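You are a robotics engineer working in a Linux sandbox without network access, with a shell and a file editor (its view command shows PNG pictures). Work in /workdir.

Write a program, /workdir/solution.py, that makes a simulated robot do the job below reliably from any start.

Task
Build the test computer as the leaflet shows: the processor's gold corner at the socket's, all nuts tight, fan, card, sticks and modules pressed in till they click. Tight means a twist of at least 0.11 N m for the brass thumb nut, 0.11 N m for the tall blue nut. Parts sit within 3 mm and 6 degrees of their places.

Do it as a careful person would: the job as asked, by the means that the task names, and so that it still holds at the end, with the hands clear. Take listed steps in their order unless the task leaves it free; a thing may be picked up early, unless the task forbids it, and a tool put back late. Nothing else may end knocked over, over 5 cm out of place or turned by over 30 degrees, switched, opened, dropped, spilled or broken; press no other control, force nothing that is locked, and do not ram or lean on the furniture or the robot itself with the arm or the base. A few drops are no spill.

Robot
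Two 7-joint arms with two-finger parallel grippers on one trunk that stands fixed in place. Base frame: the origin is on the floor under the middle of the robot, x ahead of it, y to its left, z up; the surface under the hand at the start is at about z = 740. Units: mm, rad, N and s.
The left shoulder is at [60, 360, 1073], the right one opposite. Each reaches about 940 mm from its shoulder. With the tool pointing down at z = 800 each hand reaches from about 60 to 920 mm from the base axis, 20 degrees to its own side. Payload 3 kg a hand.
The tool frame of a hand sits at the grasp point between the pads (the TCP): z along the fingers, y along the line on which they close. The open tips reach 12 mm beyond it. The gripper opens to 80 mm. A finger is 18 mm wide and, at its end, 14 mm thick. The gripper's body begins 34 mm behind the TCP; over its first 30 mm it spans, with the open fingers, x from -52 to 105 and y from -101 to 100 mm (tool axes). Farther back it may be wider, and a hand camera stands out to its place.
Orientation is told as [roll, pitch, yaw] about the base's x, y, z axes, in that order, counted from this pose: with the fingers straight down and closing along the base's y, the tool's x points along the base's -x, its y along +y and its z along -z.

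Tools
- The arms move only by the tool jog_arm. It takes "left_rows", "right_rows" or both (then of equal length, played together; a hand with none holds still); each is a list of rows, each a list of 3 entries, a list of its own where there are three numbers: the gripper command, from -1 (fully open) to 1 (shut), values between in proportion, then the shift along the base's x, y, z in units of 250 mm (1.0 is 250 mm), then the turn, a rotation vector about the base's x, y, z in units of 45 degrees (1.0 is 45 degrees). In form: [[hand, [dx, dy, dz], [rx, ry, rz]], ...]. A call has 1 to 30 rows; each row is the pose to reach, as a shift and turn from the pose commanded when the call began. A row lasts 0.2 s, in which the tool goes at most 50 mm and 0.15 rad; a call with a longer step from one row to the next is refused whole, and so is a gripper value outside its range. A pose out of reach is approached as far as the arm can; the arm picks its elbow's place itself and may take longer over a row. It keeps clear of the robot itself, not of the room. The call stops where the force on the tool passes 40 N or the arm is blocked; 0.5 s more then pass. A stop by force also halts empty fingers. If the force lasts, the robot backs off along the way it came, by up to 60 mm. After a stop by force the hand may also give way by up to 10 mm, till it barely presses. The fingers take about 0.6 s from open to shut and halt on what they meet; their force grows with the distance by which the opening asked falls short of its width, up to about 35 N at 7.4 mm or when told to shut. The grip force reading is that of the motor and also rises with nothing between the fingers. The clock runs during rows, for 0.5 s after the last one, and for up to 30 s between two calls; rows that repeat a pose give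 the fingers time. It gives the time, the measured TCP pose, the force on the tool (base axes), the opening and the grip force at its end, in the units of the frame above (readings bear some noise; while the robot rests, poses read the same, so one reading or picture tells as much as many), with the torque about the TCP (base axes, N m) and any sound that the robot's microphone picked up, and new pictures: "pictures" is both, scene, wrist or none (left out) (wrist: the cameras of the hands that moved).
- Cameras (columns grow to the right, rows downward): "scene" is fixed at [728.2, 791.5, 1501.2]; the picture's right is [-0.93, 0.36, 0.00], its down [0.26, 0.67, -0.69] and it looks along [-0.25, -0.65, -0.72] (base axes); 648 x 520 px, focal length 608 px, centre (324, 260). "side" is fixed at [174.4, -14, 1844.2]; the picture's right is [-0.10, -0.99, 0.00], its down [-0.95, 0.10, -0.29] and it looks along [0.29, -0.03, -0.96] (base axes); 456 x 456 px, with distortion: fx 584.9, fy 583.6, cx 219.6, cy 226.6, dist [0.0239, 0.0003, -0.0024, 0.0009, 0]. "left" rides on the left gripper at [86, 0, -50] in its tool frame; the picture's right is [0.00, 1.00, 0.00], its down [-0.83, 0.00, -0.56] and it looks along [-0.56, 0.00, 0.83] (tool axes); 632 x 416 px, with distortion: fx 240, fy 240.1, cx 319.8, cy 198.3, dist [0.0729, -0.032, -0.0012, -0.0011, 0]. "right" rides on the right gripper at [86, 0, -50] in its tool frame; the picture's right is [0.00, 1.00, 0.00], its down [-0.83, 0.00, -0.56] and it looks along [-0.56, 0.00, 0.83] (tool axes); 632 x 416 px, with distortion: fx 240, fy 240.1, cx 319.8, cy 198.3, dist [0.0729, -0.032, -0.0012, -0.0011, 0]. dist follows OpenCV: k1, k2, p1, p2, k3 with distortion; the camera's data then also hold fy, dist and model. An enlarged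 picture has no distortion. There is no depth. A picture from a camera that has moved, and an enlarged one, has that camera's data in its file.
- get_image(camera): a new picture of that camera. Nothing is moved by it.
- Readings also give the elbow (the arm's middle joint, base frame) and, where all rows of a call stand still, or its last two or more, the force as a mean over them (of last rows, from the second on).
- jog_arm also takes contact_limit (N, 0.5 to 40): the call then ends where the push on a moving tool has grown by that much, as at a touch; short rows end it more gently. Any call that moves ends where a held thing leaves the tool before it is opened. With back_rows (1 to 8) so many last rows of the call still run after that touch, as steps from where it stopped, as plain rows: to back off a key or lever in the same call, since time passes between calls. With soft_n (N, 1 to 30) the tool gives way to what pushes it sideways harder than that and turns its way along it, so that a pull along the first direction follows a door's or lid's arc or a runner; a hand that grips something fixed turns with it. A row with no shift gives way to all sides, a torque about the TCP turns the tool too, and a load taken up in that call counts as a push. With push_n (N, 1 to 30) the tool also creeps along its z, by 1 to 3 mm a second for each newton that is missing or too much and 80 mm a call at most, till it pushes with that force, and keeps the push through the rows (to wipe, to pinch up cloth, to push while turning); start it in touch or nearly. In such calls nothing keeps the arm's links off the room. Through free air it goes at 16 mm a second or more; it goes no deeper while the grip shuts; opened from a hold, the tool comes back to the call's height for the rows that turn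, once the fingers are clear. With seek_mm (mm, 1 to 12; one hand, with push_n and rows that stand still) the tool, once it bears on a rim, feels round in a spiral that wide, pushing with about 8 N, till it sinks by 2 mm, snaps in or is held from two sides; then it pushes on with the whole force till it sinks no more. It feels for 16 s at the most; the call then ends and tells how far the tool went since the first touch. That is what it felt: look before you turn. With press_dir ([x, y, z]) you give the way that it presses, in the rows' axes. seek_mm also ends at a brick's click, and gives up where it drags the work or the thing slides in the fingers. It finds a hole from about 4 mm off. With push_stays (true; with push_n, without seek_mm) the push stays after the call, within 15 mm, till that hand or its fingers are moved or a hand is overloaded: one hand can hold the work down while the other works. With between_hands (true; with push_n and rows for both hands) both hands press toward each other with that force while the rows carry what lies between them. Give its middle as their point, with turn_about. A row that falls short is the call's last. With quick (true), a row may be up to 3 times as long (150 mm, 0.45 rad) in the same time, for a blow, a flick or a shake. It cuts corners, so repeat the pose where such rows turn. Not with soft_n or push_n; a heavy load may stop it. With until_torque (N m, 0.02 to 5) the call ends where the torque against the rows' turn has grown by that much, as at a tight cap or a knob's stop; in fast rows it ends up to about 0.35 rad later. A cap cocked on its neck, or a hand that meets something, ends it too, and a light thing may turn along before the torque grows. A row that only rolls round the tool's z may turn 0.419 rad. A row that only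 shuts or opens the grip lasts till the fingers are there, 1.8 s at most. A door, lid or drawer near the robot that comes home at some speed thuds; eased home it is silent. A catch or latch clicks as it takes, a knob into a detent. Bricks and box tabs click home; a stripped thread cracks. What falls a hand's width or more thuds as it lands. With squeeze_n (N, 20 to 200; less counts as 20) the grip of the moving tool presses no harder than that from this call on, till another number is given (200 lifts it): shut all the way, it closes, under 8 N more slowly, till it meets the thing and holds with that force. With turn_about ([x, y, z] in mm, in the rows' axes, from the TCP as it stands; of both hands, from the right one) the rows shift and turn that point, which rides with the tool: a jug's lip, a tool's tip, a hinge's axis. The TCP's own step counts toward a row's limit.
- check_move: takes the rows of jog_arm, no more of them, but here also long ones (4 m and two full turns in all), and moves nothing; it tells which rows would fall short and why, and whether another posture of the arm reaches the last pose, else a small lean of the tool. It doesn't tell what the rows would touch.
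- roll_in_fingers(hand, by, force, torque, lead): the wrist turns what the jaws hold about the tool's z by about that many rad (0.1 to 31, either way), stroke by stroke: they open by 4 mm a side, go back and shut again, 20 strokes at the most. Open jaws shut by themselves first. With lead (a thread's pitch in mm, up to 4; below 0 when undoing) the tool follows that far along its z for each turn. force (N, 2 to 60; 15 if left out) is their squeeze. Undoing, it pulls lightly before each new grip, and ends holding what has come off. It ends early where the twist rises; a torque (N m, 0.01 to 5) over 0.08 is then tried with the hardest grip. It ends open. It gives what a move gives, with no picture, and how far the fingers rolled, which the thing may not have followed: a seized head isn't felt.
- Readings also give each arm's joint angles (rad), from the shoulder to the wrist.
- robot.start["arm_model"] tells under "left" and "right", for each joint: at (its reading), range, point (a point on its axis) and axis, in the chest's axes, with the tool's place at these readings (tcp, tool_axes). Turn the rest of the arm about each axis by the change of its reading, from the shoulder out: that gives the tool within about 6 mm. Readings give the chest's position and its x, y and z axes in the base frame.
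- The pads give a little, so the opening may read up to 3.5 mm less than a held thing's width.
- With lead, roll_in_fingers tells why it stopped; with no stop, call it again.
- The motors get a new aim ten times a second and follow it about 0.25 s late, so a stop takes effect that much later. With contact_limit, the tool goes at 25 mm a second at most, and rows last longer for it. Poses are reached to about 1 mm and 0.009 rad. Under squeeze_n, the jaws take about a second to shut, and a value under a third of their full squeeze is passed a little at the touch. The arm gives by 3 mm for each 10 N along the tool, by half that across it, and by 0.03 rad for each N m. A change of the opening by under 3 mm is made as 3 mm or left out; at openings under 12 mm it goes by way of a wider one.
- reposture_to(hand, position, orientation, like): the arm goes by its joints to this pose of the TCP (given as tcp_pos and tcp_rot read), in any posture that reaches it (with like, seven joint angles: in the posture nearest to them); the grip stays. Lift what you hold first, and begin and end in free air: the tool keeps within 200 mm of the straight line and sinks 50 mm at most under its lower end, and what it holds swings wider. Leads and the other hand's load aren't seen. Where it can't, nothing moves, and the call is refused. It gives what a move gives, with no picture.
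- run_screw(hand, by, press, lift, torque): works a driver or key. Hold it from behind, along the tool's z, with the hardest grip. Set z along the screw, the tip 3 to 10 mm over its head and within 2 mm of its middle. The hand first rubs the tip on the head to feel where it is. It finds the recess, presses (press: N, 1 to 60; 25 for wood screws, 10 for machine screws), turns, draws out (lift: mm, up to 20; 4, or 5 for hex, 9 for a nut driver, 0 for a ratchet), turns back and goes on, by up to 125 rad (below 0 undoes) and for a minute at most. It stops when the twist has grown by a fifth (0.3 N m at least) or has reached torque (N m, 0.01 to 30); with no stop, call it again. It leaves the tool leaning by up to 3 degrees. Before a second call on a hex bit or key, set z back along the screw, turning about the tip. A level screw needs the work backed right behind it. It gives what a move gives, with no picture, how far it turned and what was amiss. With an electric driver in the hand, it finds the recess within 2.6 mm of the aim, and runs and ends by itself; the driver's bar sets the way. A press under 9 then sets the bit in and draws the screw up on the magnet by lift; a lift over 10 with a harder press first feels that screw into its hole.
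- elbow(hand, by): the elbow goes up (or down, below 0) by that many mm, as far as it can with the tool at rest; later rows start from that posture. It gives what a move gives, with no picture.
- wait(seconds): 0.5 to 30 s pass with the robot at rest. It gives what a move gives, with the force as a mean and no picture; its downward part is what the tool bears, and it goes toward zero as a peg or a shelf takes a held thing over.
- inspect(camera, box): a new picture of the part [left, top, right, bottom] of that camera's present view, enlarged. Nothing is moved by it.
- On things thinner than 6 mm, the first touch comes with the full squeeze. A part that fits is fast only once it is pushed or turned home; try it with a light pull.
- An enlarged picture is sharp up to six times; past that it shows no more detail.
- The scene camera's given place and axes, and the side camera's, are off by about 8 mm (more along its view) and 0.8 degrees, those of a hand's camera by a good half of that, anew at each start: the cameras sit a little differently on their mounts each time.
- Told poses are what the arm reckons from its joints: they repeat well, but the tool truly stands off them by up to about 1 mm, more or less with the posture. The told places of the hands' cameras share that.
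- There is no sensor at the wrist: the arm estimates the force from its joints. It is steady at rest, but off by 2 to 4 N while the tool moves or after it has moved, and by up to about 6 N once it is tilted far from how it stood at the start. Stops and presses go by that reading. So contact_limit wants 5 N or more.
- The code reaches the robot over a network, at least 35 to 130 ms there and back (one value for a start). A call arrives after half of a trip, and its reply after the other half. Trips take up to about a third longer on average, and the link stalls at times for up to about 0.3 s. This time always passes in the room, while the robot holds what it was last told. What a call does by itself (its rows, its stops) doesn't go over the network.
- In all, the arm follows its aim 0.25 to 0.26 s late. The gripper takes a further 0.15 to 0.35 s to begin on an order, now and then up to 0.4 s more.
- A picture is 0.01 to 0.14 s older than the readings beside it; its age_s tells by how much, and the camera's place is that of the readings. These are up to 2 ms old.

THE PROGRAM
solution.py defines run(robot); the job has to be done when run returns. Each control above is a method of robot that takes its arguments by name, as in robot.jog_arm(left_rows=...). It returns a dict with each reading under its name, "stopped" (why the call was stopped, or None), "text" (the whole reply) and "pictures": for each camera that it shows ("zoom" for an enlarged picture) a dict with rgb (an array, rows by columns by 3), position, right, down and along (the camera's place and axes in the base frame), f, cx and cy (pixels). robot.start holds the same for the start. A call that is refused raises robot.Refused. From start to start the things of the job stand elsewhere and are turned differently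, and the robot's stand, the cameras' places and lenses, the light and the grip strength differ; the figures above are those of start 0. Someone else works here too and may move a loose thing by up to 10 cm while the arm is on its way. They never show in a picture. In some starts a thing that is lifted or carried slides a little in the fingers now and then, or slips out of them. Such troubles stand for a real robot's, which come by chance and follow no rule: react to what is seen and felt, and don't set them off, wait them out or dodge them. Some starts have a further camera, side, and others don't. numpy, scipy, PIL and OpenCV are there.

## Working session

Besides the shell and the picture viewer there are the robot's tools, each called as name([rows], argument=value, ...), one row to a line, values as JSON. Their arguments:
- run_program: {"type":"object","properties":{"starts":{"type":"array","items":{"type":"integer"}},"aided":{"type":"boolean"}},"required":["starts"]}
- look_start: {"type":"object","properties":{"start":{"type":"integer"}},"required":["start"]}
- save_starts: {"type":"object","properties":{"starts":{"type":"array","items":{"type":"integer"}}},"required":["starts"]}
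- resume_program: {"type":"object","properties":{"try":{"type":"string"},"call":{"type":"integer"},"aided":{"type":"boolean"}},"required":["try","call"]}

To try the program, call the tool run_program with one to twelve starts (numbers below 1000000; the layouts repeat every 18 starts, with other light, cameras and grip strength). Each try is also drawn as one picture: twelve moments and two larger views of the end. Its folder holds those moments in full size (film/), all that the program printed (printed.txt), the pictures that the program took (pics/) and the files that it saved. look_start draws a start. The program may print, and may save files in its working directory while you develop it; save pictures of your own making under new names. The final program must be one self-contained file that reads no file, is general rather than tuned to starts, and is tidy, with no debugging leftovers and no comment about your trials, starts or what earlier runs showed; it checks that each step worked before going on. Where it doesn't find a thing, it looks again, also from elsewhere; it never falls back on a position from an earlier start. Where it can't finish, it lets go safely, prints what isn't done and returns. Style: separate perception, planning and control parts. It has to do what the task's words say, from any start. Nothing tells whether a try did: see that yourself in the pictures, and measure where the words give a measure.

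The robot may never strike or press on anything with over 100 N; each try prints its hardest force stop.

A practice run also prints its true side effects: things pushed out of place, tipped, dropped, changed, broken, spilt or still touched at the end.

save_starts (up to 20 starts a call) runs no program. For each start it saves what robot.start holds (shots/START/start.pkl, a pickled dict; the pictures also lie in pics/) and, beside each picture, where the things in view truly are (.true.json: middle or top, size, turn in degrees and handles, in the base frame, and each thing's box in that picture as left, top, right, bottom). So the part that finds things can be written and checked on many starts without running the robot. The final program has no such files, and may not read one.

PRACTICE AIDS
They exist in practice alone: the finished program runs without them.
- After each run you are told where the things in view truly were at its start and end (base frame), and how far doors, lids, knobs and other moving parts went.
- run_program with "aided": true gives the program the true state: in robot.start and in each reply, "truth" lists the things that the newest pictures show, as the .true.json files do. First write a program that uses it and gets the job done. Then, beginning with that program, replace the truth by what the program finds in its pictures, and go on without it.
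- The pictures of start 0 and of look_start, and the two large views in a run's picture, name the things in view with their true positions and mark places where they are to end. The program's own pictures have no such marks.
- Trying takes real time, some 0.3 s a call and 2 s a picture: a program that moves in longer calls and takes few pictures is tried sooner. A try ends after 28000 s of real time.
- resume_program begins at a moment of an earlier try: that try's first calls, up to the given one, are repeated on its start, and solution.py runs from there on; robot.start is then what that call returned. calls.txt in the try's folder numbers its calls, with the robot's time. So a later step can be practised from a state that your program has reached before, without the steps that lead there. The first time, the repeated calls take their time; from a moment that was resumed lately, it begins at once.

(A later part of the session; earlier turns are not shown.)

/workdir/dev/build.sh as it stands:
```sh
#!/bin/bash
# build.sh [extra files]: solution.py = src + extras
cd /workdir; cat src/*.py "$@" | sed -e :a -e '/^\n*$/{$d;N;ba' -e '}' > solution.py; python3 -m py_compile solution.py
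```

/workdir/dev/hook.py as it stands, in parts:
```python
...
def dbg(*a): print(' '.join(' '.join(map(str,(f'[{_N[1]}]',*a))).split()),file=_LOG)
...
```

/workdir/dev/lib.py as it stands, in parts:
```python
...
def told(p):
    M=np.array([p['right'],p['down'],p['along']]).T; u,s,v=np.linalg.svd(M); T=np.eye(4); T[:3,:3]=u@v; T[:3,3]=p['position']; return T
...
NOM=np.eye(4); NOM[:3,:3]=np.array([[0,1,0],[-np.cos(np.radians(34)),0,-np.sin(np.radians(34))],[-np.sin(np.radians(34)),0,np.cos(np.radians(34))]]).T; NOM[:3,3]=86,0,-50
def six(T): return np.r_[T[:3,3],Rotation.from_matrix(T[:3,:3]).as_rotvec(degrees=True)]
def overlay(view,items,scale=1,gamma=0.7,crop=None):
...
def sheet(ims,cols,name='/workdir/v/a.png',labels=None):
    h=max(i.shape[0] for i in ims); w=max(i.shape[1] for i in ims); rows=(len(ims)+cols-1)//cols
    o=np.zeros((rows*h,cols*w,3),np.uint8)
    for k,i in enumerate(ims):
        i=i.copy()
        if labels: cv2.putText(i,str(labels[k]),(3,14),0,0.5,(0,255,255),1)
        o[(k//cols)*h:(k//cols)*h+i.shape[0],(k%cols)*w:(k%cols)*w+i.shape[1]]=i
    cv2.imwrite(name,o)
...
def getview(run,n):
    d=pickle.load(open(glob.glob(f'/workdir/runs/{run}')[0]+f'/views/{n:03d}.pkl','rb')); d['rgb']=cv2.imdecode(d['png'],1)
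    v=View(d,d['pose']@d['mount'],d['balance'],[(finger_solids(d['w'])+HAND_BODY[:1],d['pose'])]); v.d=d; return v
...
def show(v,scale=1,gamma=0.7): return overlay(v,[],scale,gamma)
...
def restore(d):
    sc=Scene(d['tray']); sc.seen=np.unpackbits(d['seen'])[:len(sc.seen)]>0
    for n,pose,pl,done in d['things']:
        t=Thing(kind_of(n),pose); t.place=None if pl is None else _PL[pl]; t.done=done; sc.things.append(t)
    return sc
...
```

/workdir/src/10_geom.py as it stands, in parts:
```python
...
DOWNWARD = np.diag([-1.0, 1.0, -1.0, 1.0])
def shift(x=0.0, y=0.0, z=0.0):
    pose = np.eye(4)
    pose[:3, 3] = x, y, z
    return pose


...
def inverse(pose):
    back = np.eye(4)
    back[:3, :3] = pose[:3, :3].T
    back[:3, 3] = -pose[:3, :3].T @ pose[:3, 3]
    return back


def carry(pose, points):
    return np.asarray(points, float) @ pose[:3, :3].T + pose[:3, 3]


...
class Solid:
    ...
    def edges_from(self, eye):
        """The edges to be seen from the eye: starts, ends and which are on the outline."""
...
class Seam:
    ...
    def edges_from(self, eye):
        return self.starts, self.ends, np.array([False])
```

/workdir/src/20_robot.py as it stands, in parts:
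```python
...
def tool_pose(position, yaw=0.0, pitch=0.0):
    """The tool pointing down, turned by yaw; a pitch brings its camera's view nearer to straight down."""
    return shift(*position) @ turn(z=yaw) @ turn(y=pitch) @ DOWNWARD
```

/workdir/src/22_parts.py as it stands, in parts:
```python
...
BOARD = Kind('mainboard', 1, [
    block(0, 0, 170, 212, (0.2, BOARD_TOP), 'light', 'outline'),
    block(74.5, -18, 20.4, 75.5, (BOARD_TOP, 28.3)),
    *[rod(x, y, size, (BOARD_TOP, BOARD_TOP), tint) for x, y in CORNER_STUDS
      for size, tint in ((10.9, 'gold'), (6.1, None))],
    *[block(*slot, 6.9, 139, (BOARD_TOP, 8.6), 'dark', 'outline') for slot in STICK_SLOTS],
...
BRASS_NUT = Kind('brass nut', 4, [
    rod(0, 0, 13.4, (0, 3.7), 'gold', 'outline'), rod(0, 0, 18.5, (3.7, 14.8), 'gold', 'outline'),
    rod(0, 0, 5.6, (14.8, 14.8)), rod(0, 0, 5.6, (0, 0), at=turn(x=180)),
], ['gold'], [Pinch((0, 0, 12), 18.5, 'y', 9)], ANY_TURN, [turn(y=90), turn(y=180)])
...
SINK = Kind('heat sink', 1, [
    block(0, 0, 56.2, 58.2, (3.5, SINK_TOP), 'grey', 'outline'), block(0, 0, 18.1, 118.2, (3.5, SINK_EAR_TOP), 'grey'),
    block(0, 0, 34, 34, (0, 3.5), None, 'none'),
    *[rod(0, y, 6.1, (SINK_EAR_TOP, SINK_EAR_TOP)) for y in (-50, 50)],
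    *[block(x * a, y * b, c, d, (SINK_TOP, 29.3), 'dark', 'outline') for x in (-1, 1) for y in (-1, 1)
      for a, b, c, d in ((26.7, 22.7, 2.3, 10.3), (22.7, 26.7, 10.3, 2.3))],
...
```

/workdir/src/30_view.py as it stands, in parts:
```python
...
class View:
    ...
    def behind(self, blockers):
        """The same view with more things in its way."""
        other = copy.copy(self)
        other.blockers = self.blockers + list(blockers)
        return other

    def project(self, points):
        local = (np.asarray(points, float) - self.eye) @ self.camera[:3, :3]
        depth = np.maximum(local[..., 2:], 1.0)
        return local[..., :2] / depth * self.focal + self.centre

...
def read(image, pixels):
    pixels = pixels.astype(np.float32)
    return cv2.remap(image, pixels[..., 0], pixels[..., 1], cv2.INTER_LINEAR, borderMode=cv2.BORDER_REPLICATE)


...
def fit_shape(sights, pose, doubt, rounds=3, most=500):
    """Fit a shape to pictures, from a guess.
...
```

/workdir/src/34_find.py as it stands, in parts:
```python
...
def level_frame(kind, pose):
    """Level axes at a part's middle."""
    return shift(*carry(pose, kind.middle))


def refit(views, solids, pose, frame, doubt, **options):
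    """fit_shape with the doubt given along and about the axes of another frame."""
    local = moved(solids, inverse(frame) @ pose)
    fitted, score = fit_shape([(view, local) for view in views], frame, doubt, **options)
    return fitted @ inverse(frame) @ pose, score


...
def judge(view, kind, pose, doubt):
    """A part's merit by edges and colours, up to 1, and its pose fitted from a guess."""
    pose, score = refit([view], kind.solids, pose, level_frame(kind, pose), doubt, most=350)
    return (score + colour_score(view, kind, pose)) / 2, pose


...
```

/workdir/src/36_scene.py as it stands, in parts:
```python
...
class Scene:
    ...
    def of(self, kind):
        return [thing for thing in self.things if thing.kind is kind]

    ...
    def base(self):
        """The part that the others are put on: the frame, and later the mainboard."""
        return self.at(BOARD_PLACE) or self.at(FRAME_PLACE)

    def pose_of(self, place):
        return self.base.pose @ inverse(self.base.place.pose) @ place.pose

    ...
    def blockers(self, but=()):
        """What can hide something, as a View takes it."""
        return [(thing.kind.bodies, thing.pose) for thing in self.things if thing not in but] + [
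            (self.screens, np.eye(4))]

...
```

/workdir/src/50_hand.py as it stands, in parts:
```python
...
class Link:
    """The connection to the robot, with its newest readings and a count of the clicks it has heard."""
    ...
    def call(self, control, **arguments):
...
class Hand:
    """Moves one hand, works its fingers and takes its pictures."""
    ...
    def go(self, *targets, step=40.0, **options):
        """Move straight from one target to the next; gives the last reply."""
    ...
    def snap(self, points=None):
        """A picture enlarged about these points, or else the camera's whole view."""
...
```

View /workdir/v/a.png

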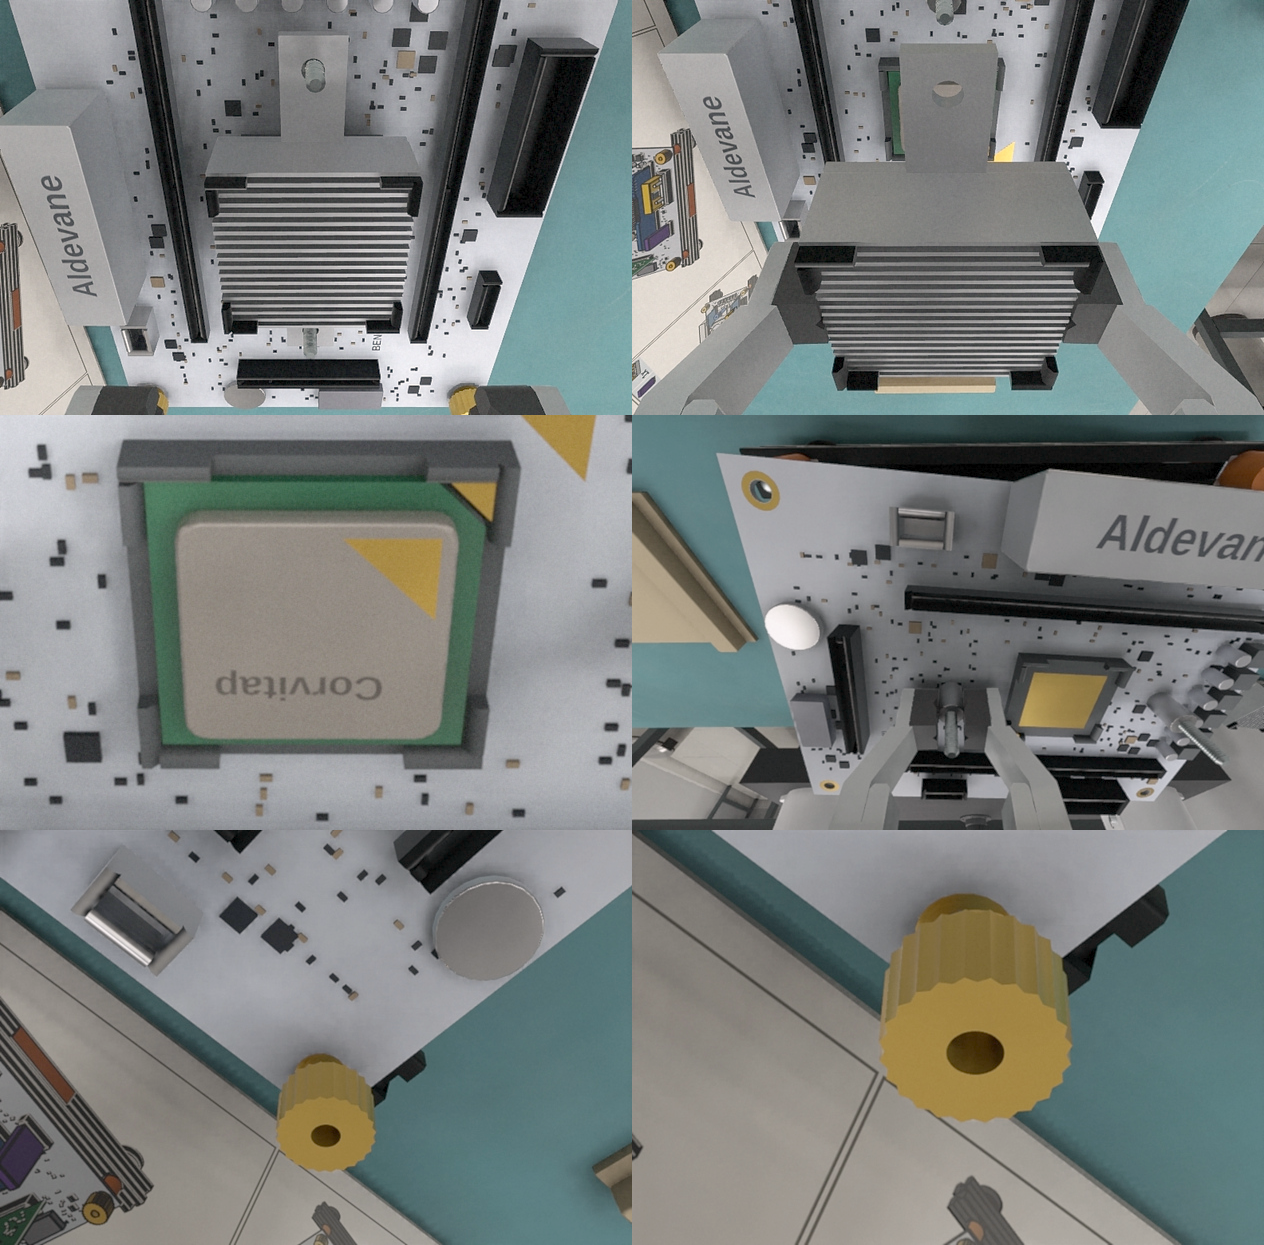

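```bash
cd /workdir; cat > /tmp/a.py <<'EOF'
exec(open('/workdir/dev/lib.py').read())
run='020_start72'
for a,b in ((82,83),(86,87),(92,93),(96,97)):
    va,vb=getview(run,a),getview(run,b); sc=restore(va.d['state']); base=sc.base
    for nm,vs in(('wide',[va]),('near',[vb]),('both',[va,vb])):
        vs=[v.behind(sc.blockers([base])) for v in vs]
        pose,s=fit_shape([(v,BOARD.solids) for v in vs],base.pose,(3,3,0,0,0,1.5 if nm!='near' else 0))
        print(a,nm,six(pose),round(s,2),'stud',carry(pose,(76,96 if a>90 else -96,0)))
    pose,s=fit_shape([(va.behind(sc.blockers([base])),BOARD.solids)],base.pose,(3,3,2,1,1,1.5)); print('   6dof',six(pose),round(s,2))
for n in(85,88,95,98):
    v=getview(run,n); sc=restore(v.d['state']); nut=[t for t in sc.of(BRASS_NUT) if t.place][-1] if n<90 else [t for t in sc.of(BRASS_NUT) if t.place and not t.done][0]
    for h in(4.2,5.2):
        p=shift(z=h)@sc.pose_of(nut.place); m,p=judge(v,BRASS_NUT,p,(2,2,0,0,0,0)); print(n,h,round(m,2),p[:3,3])
    m,p=judge(v,BRASS_NUT,p,(2,2,2,0,0,0)); print(n,'free',round(m,2),p[:3,3])
va=getview(run,96); sc=restore(getview(run,98).d['state']); vb=getview(run,97)
sheet([overlay(v.behind(sc.blockers([sc.base])),[(BOARD.solids,sc.base.pose)],1.5) for v in(va,vb)],1)
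EOF
python3 /tmp/a.py
```

```text
82 wide [625.34  30.26 782.8    0.07   0.02   0.09] 0.83 stud [701.49 -65.62 782.66]
82 near [625.37  30.69 782.8    0.07   0.02   0.12] 0.78 stud [701.57 -65.15 782.66]
82 both [625.34  30.24 782.8    0.07   0.02   0.12] 0.82 stud [701.54 -65.6  782.66]
   6dof [625.36  30.31 782.63  -0.05   0.02   0.06] 0.84
86 wide [625.25  30.16 782.8    0.07   0.02   0.06] 0.85 stud [701.35 -65.76 782.65]
86 near [625.32  30.79 782.8    0.07   0.02   0.13] 0.72 stud [701.53 -65.04 782.66]
86 both [625.27  30.15 782.8    0.07   0.02   0.12] 0.81 stud [701.48 -65.68 782.65]
   6dof [625.3   30.05 782.87  -0.01   0.13   0.1 ] 0.85
92 wide [625.07  29.99 782.8    0.07   0.02   0.14] 0.86 stud [700.83 126.18 782.88]
92 near [624.94  30.06 782.8    0.07   0.02   0.12] 0.77 stud [700.75 126.22 782.88]
92 both [625.04  30.01 782.8    0.07   0.02   0.18] 0.84 stud [700.74 126.24 782.88]
   6dof [625.1   29.87 782.51   0.18   0.08   0.13] 0.88
96 wide [625.19  28.81 782.8    0.07   0.02  -0.04] 0.9 stud [701.26 124.76 782.88]
96 near [624.62  28.6  782.8    0.07   0.02   0.18] 0.82 stud [700.32 124.83 782.88]
96 both [625.17  28.75 782.8    0.07   0.02  -0.04] 0.83 stud [701.24 124.7  782.88]
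   6dof [625.25  28.9  782.62   0.11  -0.04  -0.03] 0.88
85 4.2 0.7 [701.09 -64.62 788.46]
85 5.2 0.71 [700.46 -65.06 789.46]
85 free 0.71 [700.28 -65.18 789.74]
88 4.2 0.68 [701.21 -64.59 788.45]
88 5.2 0.7 [700.69 -65.25 789.45]
88 free 0.7 [700.33 -65.7  790.14]
95 4.2 0.75 [700.74 126.57 788.68]
95 5.2 0.72 [700.14 126.89 789.68]
95 free 0.75 [700.72 126.58 788.71]
98 4.2 0.69 [700.43 127.06 788.68]
98 5.2 0.69 [699.89 126.34 789.68]
98 free 0.69 [699.99 126.51 789.49]
```

View /workdir/v/a.png

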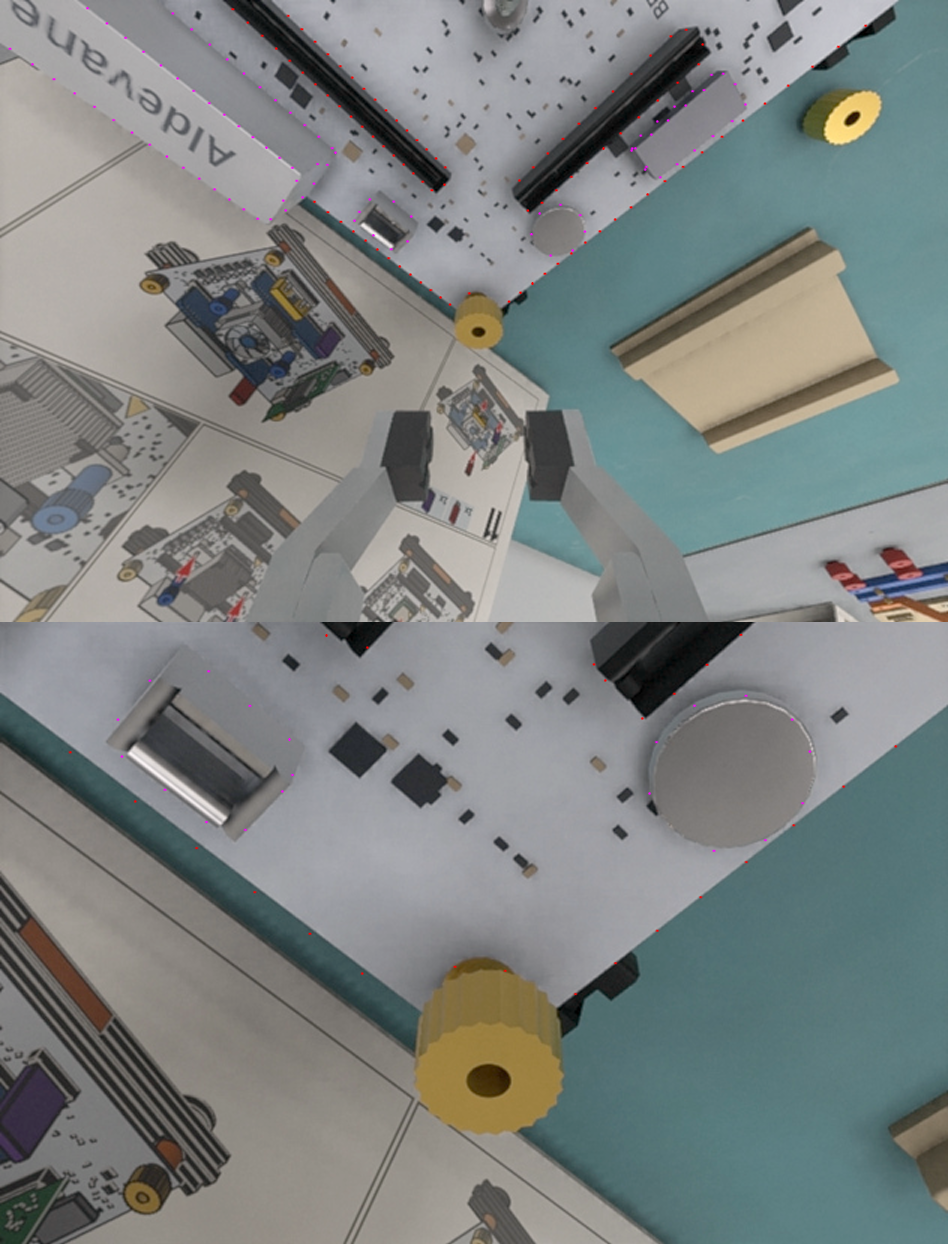

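```bash
cd /workdir; cat > /tmp/a.py <<'EOF'
exec(open('/workdir/dev/lib.py').read())
def wire(v,items,scale=1,col=(0,0,255)):
    im=show(v,scale)
    for solids,pose in items:
        eye=carry(inverse(pose),v.eye)
        for s in solids:
            if s.show=='none': continue
            a,b,_=s.edges_from(eye)
            for p,q in zip(a,b):
                P=carry(pose,np.linspace(p,q,20)); P=P[(P-v.eye)@v.camera[:3,2]>5]
                if len(P)>1: cv2.polylines(im,[np.clip(((v.project(P)+.5)*scale-.5)*16,-1e6,1e6).astype(np.int32)],False,col,1,cv2.LINE_AA,4)
    return im
ims=[]
for run,n in (('020_start72',97),('020_start72',93),('020_start72',87),('020_start73',83)):
    v=getview(run,n); sc=restore(getview(run,n+1).d['state']); ims.append(wire(v,[(BOARD.solids,sc.base.pose)]))
sheet(ims,2)
EOF
python3 /tmp/a.py; sed -n '/^def wire/,/^    return im/p' /tmp/a.py >> dev/lib.py
```

```text
(no output)
```

View /workdir/v/a.png

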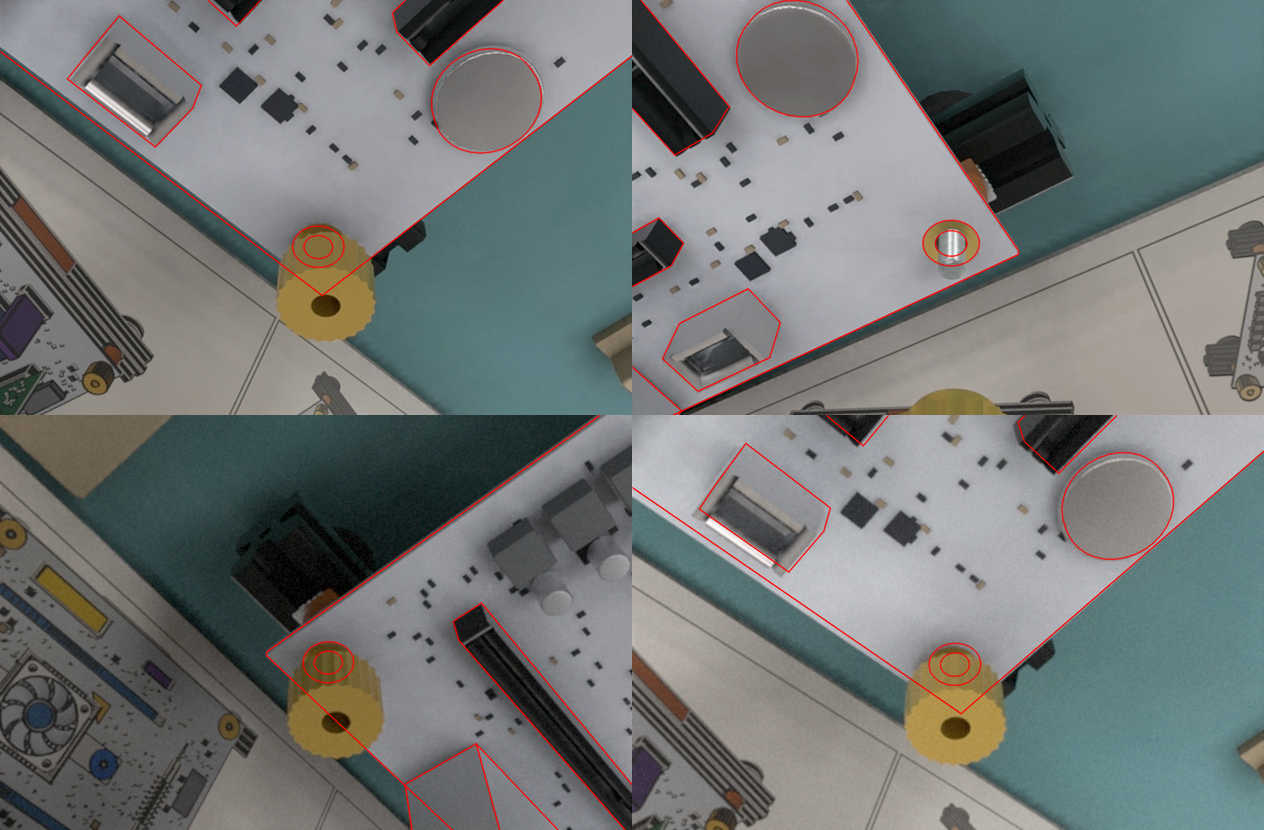

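```bash
cd /workdir; cat > /tmp/a.py <<'EOF'
exec(open('/workdir/dev/lib.py').read())
for run,ns in (('020_start72',(86,87,88,92,93,94,95,96,97,98)),('020_start73',(82,83,84))):
  for n in ns:
    v=getview(run,n); d=v.d; print(n,d['tag'],d['cam'],six(d['pose']@DOWNWARD),six(inverse(NOM)@inverse(d['pose'])@told(d)),round(d['f']))
run='020_start73'
va,vb=getview(run,82),getview(run,83); sc=restore(va.d['state']); base=sc.base
for nm,vs in(('wide',[va]),('near',[vb]),('both',[va,vb])):
    vs=[v.behind(sc.blockers([base])) for v in vs]
    pose,s=fit_shape([(v,BOARD.solids) for v in vs],base.pose,(3,3,0,0,0,1.5 if nm!='near' else 0))
    print(nm,six(pose),round(s,2))
sheet([wire(va,[(BOARD.solids,restore(getview(run,84).d['state']).base.pose)],2)],1)
EOF
python3 /tmp/a.py; ls runs/020_start73/pics | head -5; sed -n 178,184p runs/020_start73/calls.txt | cut -c1-200
```

```text
86 measure_build right [702.1  -66.1  859.9    0.16  -0.06  49.62] [ 0.32  1.02  0.   -0.29 -0.15  0.12] 304
87 measure_build right [702.1  -66.1  859.9    0.16  -0.06  49.62] [ 0.47  0.97 -0.15 -0.3  -0.15  0.15] 742
88 measure_seated right [702.1  -66.1  859.9    0.16  -0.06  49.62] [ 0.67  1.1   0.06 -0.31 -0.19  0.22] 1449
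92 measure_build left [701.7  126.3  843.1    1.3    3.97 -30.02] [ 1.25 -0.15  0.79 -0.32 -0.04  0.09] 281
93 measure_build left [701.7  126.3  843.1    1.3    3.97 -30.02] [ 1.13 -0.04  0.97 -0.3  -0.05  0.09] 721
94 sight left [701.7  126.3  843.1    1.3    3.97 -30.02] [ 1.03 -0.24  0.97 -0.3  -0.05  0.1 ] 1094
95 measure_seated left [700.7  126.3  869.9    1.3    3.97 -30.02] [ 1.04 -0.45  0.16 -0.3  -0.04  0.15] 1436
96 measure_build left [700.6  126.3  854.7   -0.15  -0.25  45.09] [ 1.21  0.65  0.85 -0.29 -0.04  0.06] 226
97 measure_build left [700.6  126.3  854.7   -0.15  -0.25  45.09] [ 0.72  0.53  0.65 -0.25 -0.1   0.08] 692
98 measure_seated left [700.6  126.3  854.7   -0.15  -0.25  45.09] [ 0.79 -0.16  0.54 -0.25 -0.13  0.14] 1336
82 measure_build left [702.1   75.5  860.8    0.15  -0.07  41.02] [ 1.62 -0.74  0.99 -0.2   0.02  0.04] 226
83 measure_build left [702.1   75.5  860.8    0.15  -0.07  41.02] [ 2.54 -0.96  1.32 -0.21  0.02  0.09] 716
84 measure_seated left [702.1   75.5  860.8    0.15  -0.07  41.02] [ 2.12 -0.54  0.76 -0.2  -0.04  0.11] 1386
wide [625.92 -19.85 782.65  -0.02   0.05   0.11] 0.84
near [627.44 -20.22 782.65  -0.02   0.05   0.09] 0.57
both [625.95 -19.81 782.65  -0.02   0.05   0.12] 0.73
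000_left.json
000_left.png
000_right.json
000_right.png
000_scene.json
178 265.1 s inspect
179 270.4 s jog_arm
180 270.5 s inspect
181 270.6 s inspect
182 270.8 s inspect
183 272.0 s jog_arm
184 273.6 s jog_arm
```

```bash
cd /workdir; cat > dev/e21.py <<'EOF'
def run(robot):
    link=Link(robot); h=Hand(link,'left')
    def cam():
        p=h.snap(carry(h.pose,[(0,0,50),(5,5,50)])); return np.array(p['position']),p
    h.go(tool_pose((620,130,900),-30))
    for k,T in enumerate([tool_pose((700,126,900),45),tool_pose((700,126,880),-45),tool_pose((600,226,900),-45),tool_pose((600,226,965),-45)]):
        h.go(T); t0=link.readings['time_s']; a=h.position-T[:3,3]; out=[]
        for i in range(9):
            r=link.call('inspect',camera='left',box=[300,200,330,220]); out.append(np.array(r['pictures']['zoom']['position']))
        if k==0: dbg([k for k in r if k!='pictures'],r['text'],{k:v for k,v in r['pictures']['zoom'].items() if k!='rgb'})
        link.call('wait',seconds=0.5); t1=link.readings['time_s']; b=h.position-T[:3,3]
        link.call('wait',seconds=1); c=h.position-T[:3,3]; e=cam()[0]
        dbg('jog',a,'wait',b,c,'dt',round(t1-t0-.5,2)); dbg(*[(o-e).round(1) for o in out])
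    for T in [tool_pose((700,126,900),45),tool_pose((700,126,880),-45),tool_pose((600,226,900),-45),tool_pose((600,226,965),-45)]:
        h.go(T); o=[h.position-T[:3,3]]
        for i in range(4): link.call('wait',seconds=0.5); o.append(h.position-T[:3,3])
        dbg('waits',*o)
    for T in [tool_pose((700,126,900),45),tool_pose((700,126,880),-45),tool_pose((600,226,900),-45),tool_pose((600,226,965),-45)]:
        h.go(T,T,T,T); o=[h.position-T[:3,3]]
        for i in range(2): link.call('wait',seconds=0.5); o.append(h.position-T[:3,3])
        dbg('held',*o)
EOF
dev/build.sh dev/hook.py dev/e21.py
```

```text
(no output)
```

run_program(starts=[73], aided=true)

```text
start 73: the program ran to its end; ended at 77 s after 85 calls; force stops 0; side effects: none; picture: runs/021_start73/film.png
truly, at the start (base frame, mm): small mainboard middle [542.0, 294.0, 772.0], turned 114.0 degrees; orange board spacer middle [570.0, 160.0, 747.0], turned 84.0 degrees; orange board spacer middle [439.0, 121.0, 747.0], turned 81.0 degrees; small processor middle [573.0, -210.0, 757.0], turned -90.0 degrees; heat sink middle [548.0, -500.0, 755.0], turned 69.0 degrees; brass thumb nut middle [447.0, 271.0, 747.0], turned 149.0 degrees; brass thumb nut middle [469.0, 164.0, 747.0], turned -169.0 degrees; brass thumb nut middle [464.0, 20.0, 747.0], turned 5.0 degrees; brass thumb nut middle [506.0, 41.0, 747.0], turned -32.0 degrees; tall blue nut middle [466.0, -64.0, 755.0], turned -110.0 degrees; tall blue nut middle [462.0, -150.0, 749.0], turned 85.0 degrees; white sink fan middle [572.0, -297.0, 752.0], turned -81.0 degrees; blue memory stick middle [717.0, -335.0, 762.0], turned -90.0 degrees; blue memory stick middle [675.0, -335.0, 762.0], turned -90.0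 degrees; green network card middle [675.0, -202.0, 776.0], turned -90.0 degrees; yellow power module middle [623.0, -370.0, 764.0], turned -90.0 degrees
truly, at the end (base frame, mm): small mainboard middle [542.0, 294.0, 772.0], turned 114.0 degrees; orange board spacer middle [570.0, 160.0, 747.0], turned 84.0 degrees; orange board spacer middle [439.0, 121.0, 747.0], turned 81.0 degrees; small processor middle [573.0, -210.0, 757.0], turned -90.0 degrees; heat sink middle [548.0, -500.0, 755.0], turned 69.0 degrees; brass thumb nut middle [447.0, 271.0, 747.0], turned 149.0 degrees; brass thumb nut middle [469.0, 164.0, 747.0], turned -169.0 degrees; brass thumb nut middle [464.0, 20.0, 747.0], turned 5.0 degrees; brass thumb nut middle [506.0, 41.0, 747.0], turned -32.0 degrees; tall blue nut middle [466.0, -64.0, 755.0], turned -110.0 degrees; tall blue nut middle [462.0, -150.0, 749.0], turned 85.0 degrees; white sink fan middle [572.0, -297.0, 752.0], turned -81.0 degrees; blue memory stick middle [717.0, -335.0, 762.0], turned -90.0 degrees; blue memory stick middle [675.0, -335.0, 762.0], turned -90.0 degrees; green network card middle [675.0, -202.0, 776.0], turned -90.0 degrees; yellow power module middle [623.0, -370.0, 764.0], turned -90.0 degrees
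```

```bash
cd /workdir; grep -v "^\[[0-9]*\] [lr] " runs/021_start73/log.txt | cut -c1-700
```

```text
[11] ['stopped', 'text', '13.10 times; it has an f, cx and cy of its own', 'truth'] 13.10 times; it has an f, cx and cy of its own {'position': array([638.3, 66.3, 949.2]), 'right': array([-0.71, 0.7 , 0. ]), 'down': array([0.58, 0.58, 0.56]), 'along': array([ 0.4 , 0.4 , -0.83]), 'f': 3142.8, 'cx': 378.5, 'cy': 54.8, 'age_s': 0.034}
[14] jog [-0.4 0.3 -0.2] wait [-0.4 0.3 -0.1] [-0.3 0.3 0. ] dt 1.7
[14] [ 0. -0.1 -0.2] [-0.1 -0.1 -0.1] [ 0. -0.1 -0.1] [-0.1 0. 0. ] [0. 0. 0.] [0. 0. 0.] [0. 0. 0.] [0. 0. 0.] [0. 0. 0.]
[27] jog [-0.4 0.2 -0.6] wait [-0.5 -0.2 -0.5] [-0.5 -0.2 -0.5] dt 1.7
[27] [ 0.2 0.2 -0.1] [ 0.1 0.2 -0.1] [0. 0. 0.] [0. 0. 0.] [0. 0. 0.] [0. 0. 0.] [0. 0. 0.] [0. 0. 0.] [0. 0. 0.]
[40] jog [-0.6 0.3 -0.2] wait [-0.4 -0.1 -0.2] [-0.4 -0.1 -0.2] dt 1.7
[40] [-0.1 -0.1 -0.1] [-0.5 0.3 -0.3] [-0.1 0.1 0. ] [-0.1 0.1 0. ] [-0.1 0. 0. ] [0. 0. 0.] [0. 0. 0.] [0. 0. 0.] [0. 0. 0.]
[53] jog [-0.4 -0.1 -0.4] wait [-0.4 -0.3 -0.4] [-0.4 -0.3 -0.4] dt 1.6
[53] [-0.2 0.2 0. ] [-0.1 0. 0.1] [0. 0.1 0. ] [-0.1 0. 0.1] [0. 0. 0.] [0. 0. 0.] [0. 0. 0.] [0. 0. 0.] [0. 0. 0.]
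[58] waits [ 0.5 -0.8 -0.5] [ 0.3 -0.5 -0.5] [ 0.3 -0.5 -0.6] [ 0.3 -0.5 -0.6] [ 0.3 -0.5 -0.6]
[63] waits [0. 0.2 0.2] [-0.1 -0.1 0.1] [-0.1 -0.1 0.1] [-0.1 -0.1 0.1] [-0.1 -0.1 0.1]
[68] waits [ 1.2 -1. 0.5] [ 1.2 -0.9 0.5] [ 1.2 -0.9 0.5] [ 1.2 -1. 0.5] [ 1.2 -0.9 0.5]
[73] waits [ 0.4 -0.7 0.7] [ 0.4 -0.7 0.7] [ 0.4 -0.7 0.7] [ 0.4 -0.7 0.7] [ 0.4 -0.7 0.7]
[76] held [ 0.2 -0.1 -0.4] [ 0.2 -0.1 -0.2] [ 0.2 -0.1 -0.3]
[79] held [ 0.3 0. -0.3] [ 0.3 -0.1 -0.3] [ 0.3 -0.1 -0.3]
[82] held [-0.1 0.5 -0.4] [-0.1 0.5 -0.4] [-0.1 0.5 -0.4]
[85] held [-0.3 -0.2 0.3] [-0.3 -0.2 0.3] [-0.3 -0.2 0.3]
```

```bash
cd /workdir; cat > /tmp/a.py <<'EOF'
exec(open('/workdir/dev/lib.py').read())
run='020_start72'
# board in hand
v0,v1=getview(run,72),getview(run,73); sc=restore(v0.d['state']); b=sc.of(BOARD)[0]
T0,T1=v0.d['pose'],v1.d['pose']
p0,s=refit([v0],BOARD.solids,b.pose,T0,(2,0,2,1,3,1)); print('first',s); inh=inverse(T0)@p0
p=T1@inh
for dbt in((5,0,5,2.5,7.5,2.5),(1,.4,1,.4,1.5,.4),(3,1,3,2,4,3),(3,1,3,2,4,3),(1,1,1,1,1,1)):
    p,s=refit([v1],BOARD.solids,p,T1,dbt); print(round(s,2),six(inverse(T1)@p@inverse(inh)))
ims=[wire(v1,[(BOARD.solids,p)])]
# moved build
for n in(99,104,109,115,125):
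    v=getview(run,n); sc=restore(v.d['state']); base=sc.base; v=v.behind(sc.blockers([base])); t=time.time(); o=[]
    for dbt in((5,5,0,0,0,2),(14,14,0,0,0,4),(30,30,0,0,0,8)):
        p,s=fit_shape([(v,BOARD.solids)],base.pose,dbt,rounds=3+(dbt[0]>5)); o+=[six(p)[[0,1,5]],round(s,2)]
    print(n,*o,round(time.time()-t,1))
# sink
v=getview('020_start73',128); sc=restore(v.d['state']); th=sc.of(SINK)[0]
def plain(sol):
    out=[copy.copy(s) for s in sol]
    for s in out: s.tint=None if s.tint=='grey' else s.tint
    return out
seat=sc.pose_of(th.place)
for nm,sol in(('tint',SINK.solids),('plain',plain(SINK.solids))):
  for off in(0,8,17):
    p,s=refit([v],sol,shift(z=off)@seat,level_frame(SINK,seat),(1.5,1.5,0.5,1,1,2)); print(nm,off,round(s,2),six(inverse(seat)@p))
for n in(124,127):
    v=getview('020_start73',n); v0=getview('020_start73',124); th=restore(v0.d['state']).of(SINK)[0]; g=v.d['pose']@inverse(v0.d['pose'])@th.pose
    print(n,[round(refit([v],sol,g,v.d['pose'],(2,.4,2,.4,3,.4))[1],2) for sol in(SINK.solids,plain(SINK.solids))])
sheet(ims,1)
EOF
python3 /tmp/a.py
```

```text
first 0.8497302504539477
0.8 [  1.58   0.03   1.76   1.01 -13.8    5.44]
0.8 [  1.57   0.22   1.71   1.11 -13.84   5.42]
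0.8 [  1.57   0.23   1.71   1.11 -13.84   5.42]
0.8 [  1.57   0.23   1.71   1.11 -13.84   5.42]
0.8 [  1.57   0.23   1.71   1.11 -13.84   5.42]
99 [631.17  29.47   1.28] 0.5 [630.92  41.46   1.31] 0.86 [630.91  41.46   1.31] 0.86 0.2
104 [630.99  36.63   1.3 ] 0.34 [630.88  41.81   1.39] 0.81 [630.88  41.81   1.39] 0.81 0.2
109 [630.82  32.41   1.27] 0.38 [630.64  42.03   1.28] 0.74 [630.64  42.03   1.28] 0.74 0.2
115 [631.14  27.74   1.32] 0.5 [630.83  41.58   1.4 ] 0.8 [630.83  41.58   1.39] 0.81 0.1
125 [632.34  21.82   1.37] 0.35 [631.82  42.42   1.35] 0.71 [631.82  42.42   1.35] 0.71 0.4
tint 0 0.43 [ 0.24 -0.09  0.2  -0.11 -0.15  0.28]
tint 8 0.13 [-1.27  1.23  7.95 -0.37 -0.43  0.04]
tint 17 0.09 [-1.93 -1.4  16.97  0.74 -0.75 -0.14]
plain 0 0.78 [ 0.22  0.01  0.13 -0.05 -0.14  0.29]
plain 8 0.3 [-0.65 -2.    7.9  -0.46 -0.52  0.92]
plain 17 0.34 [-0.09  3.11 17.65  0.6  -0.56 -0.2 ]
124 [0.73, 0.76]
127 [0.48, 0.7]
```

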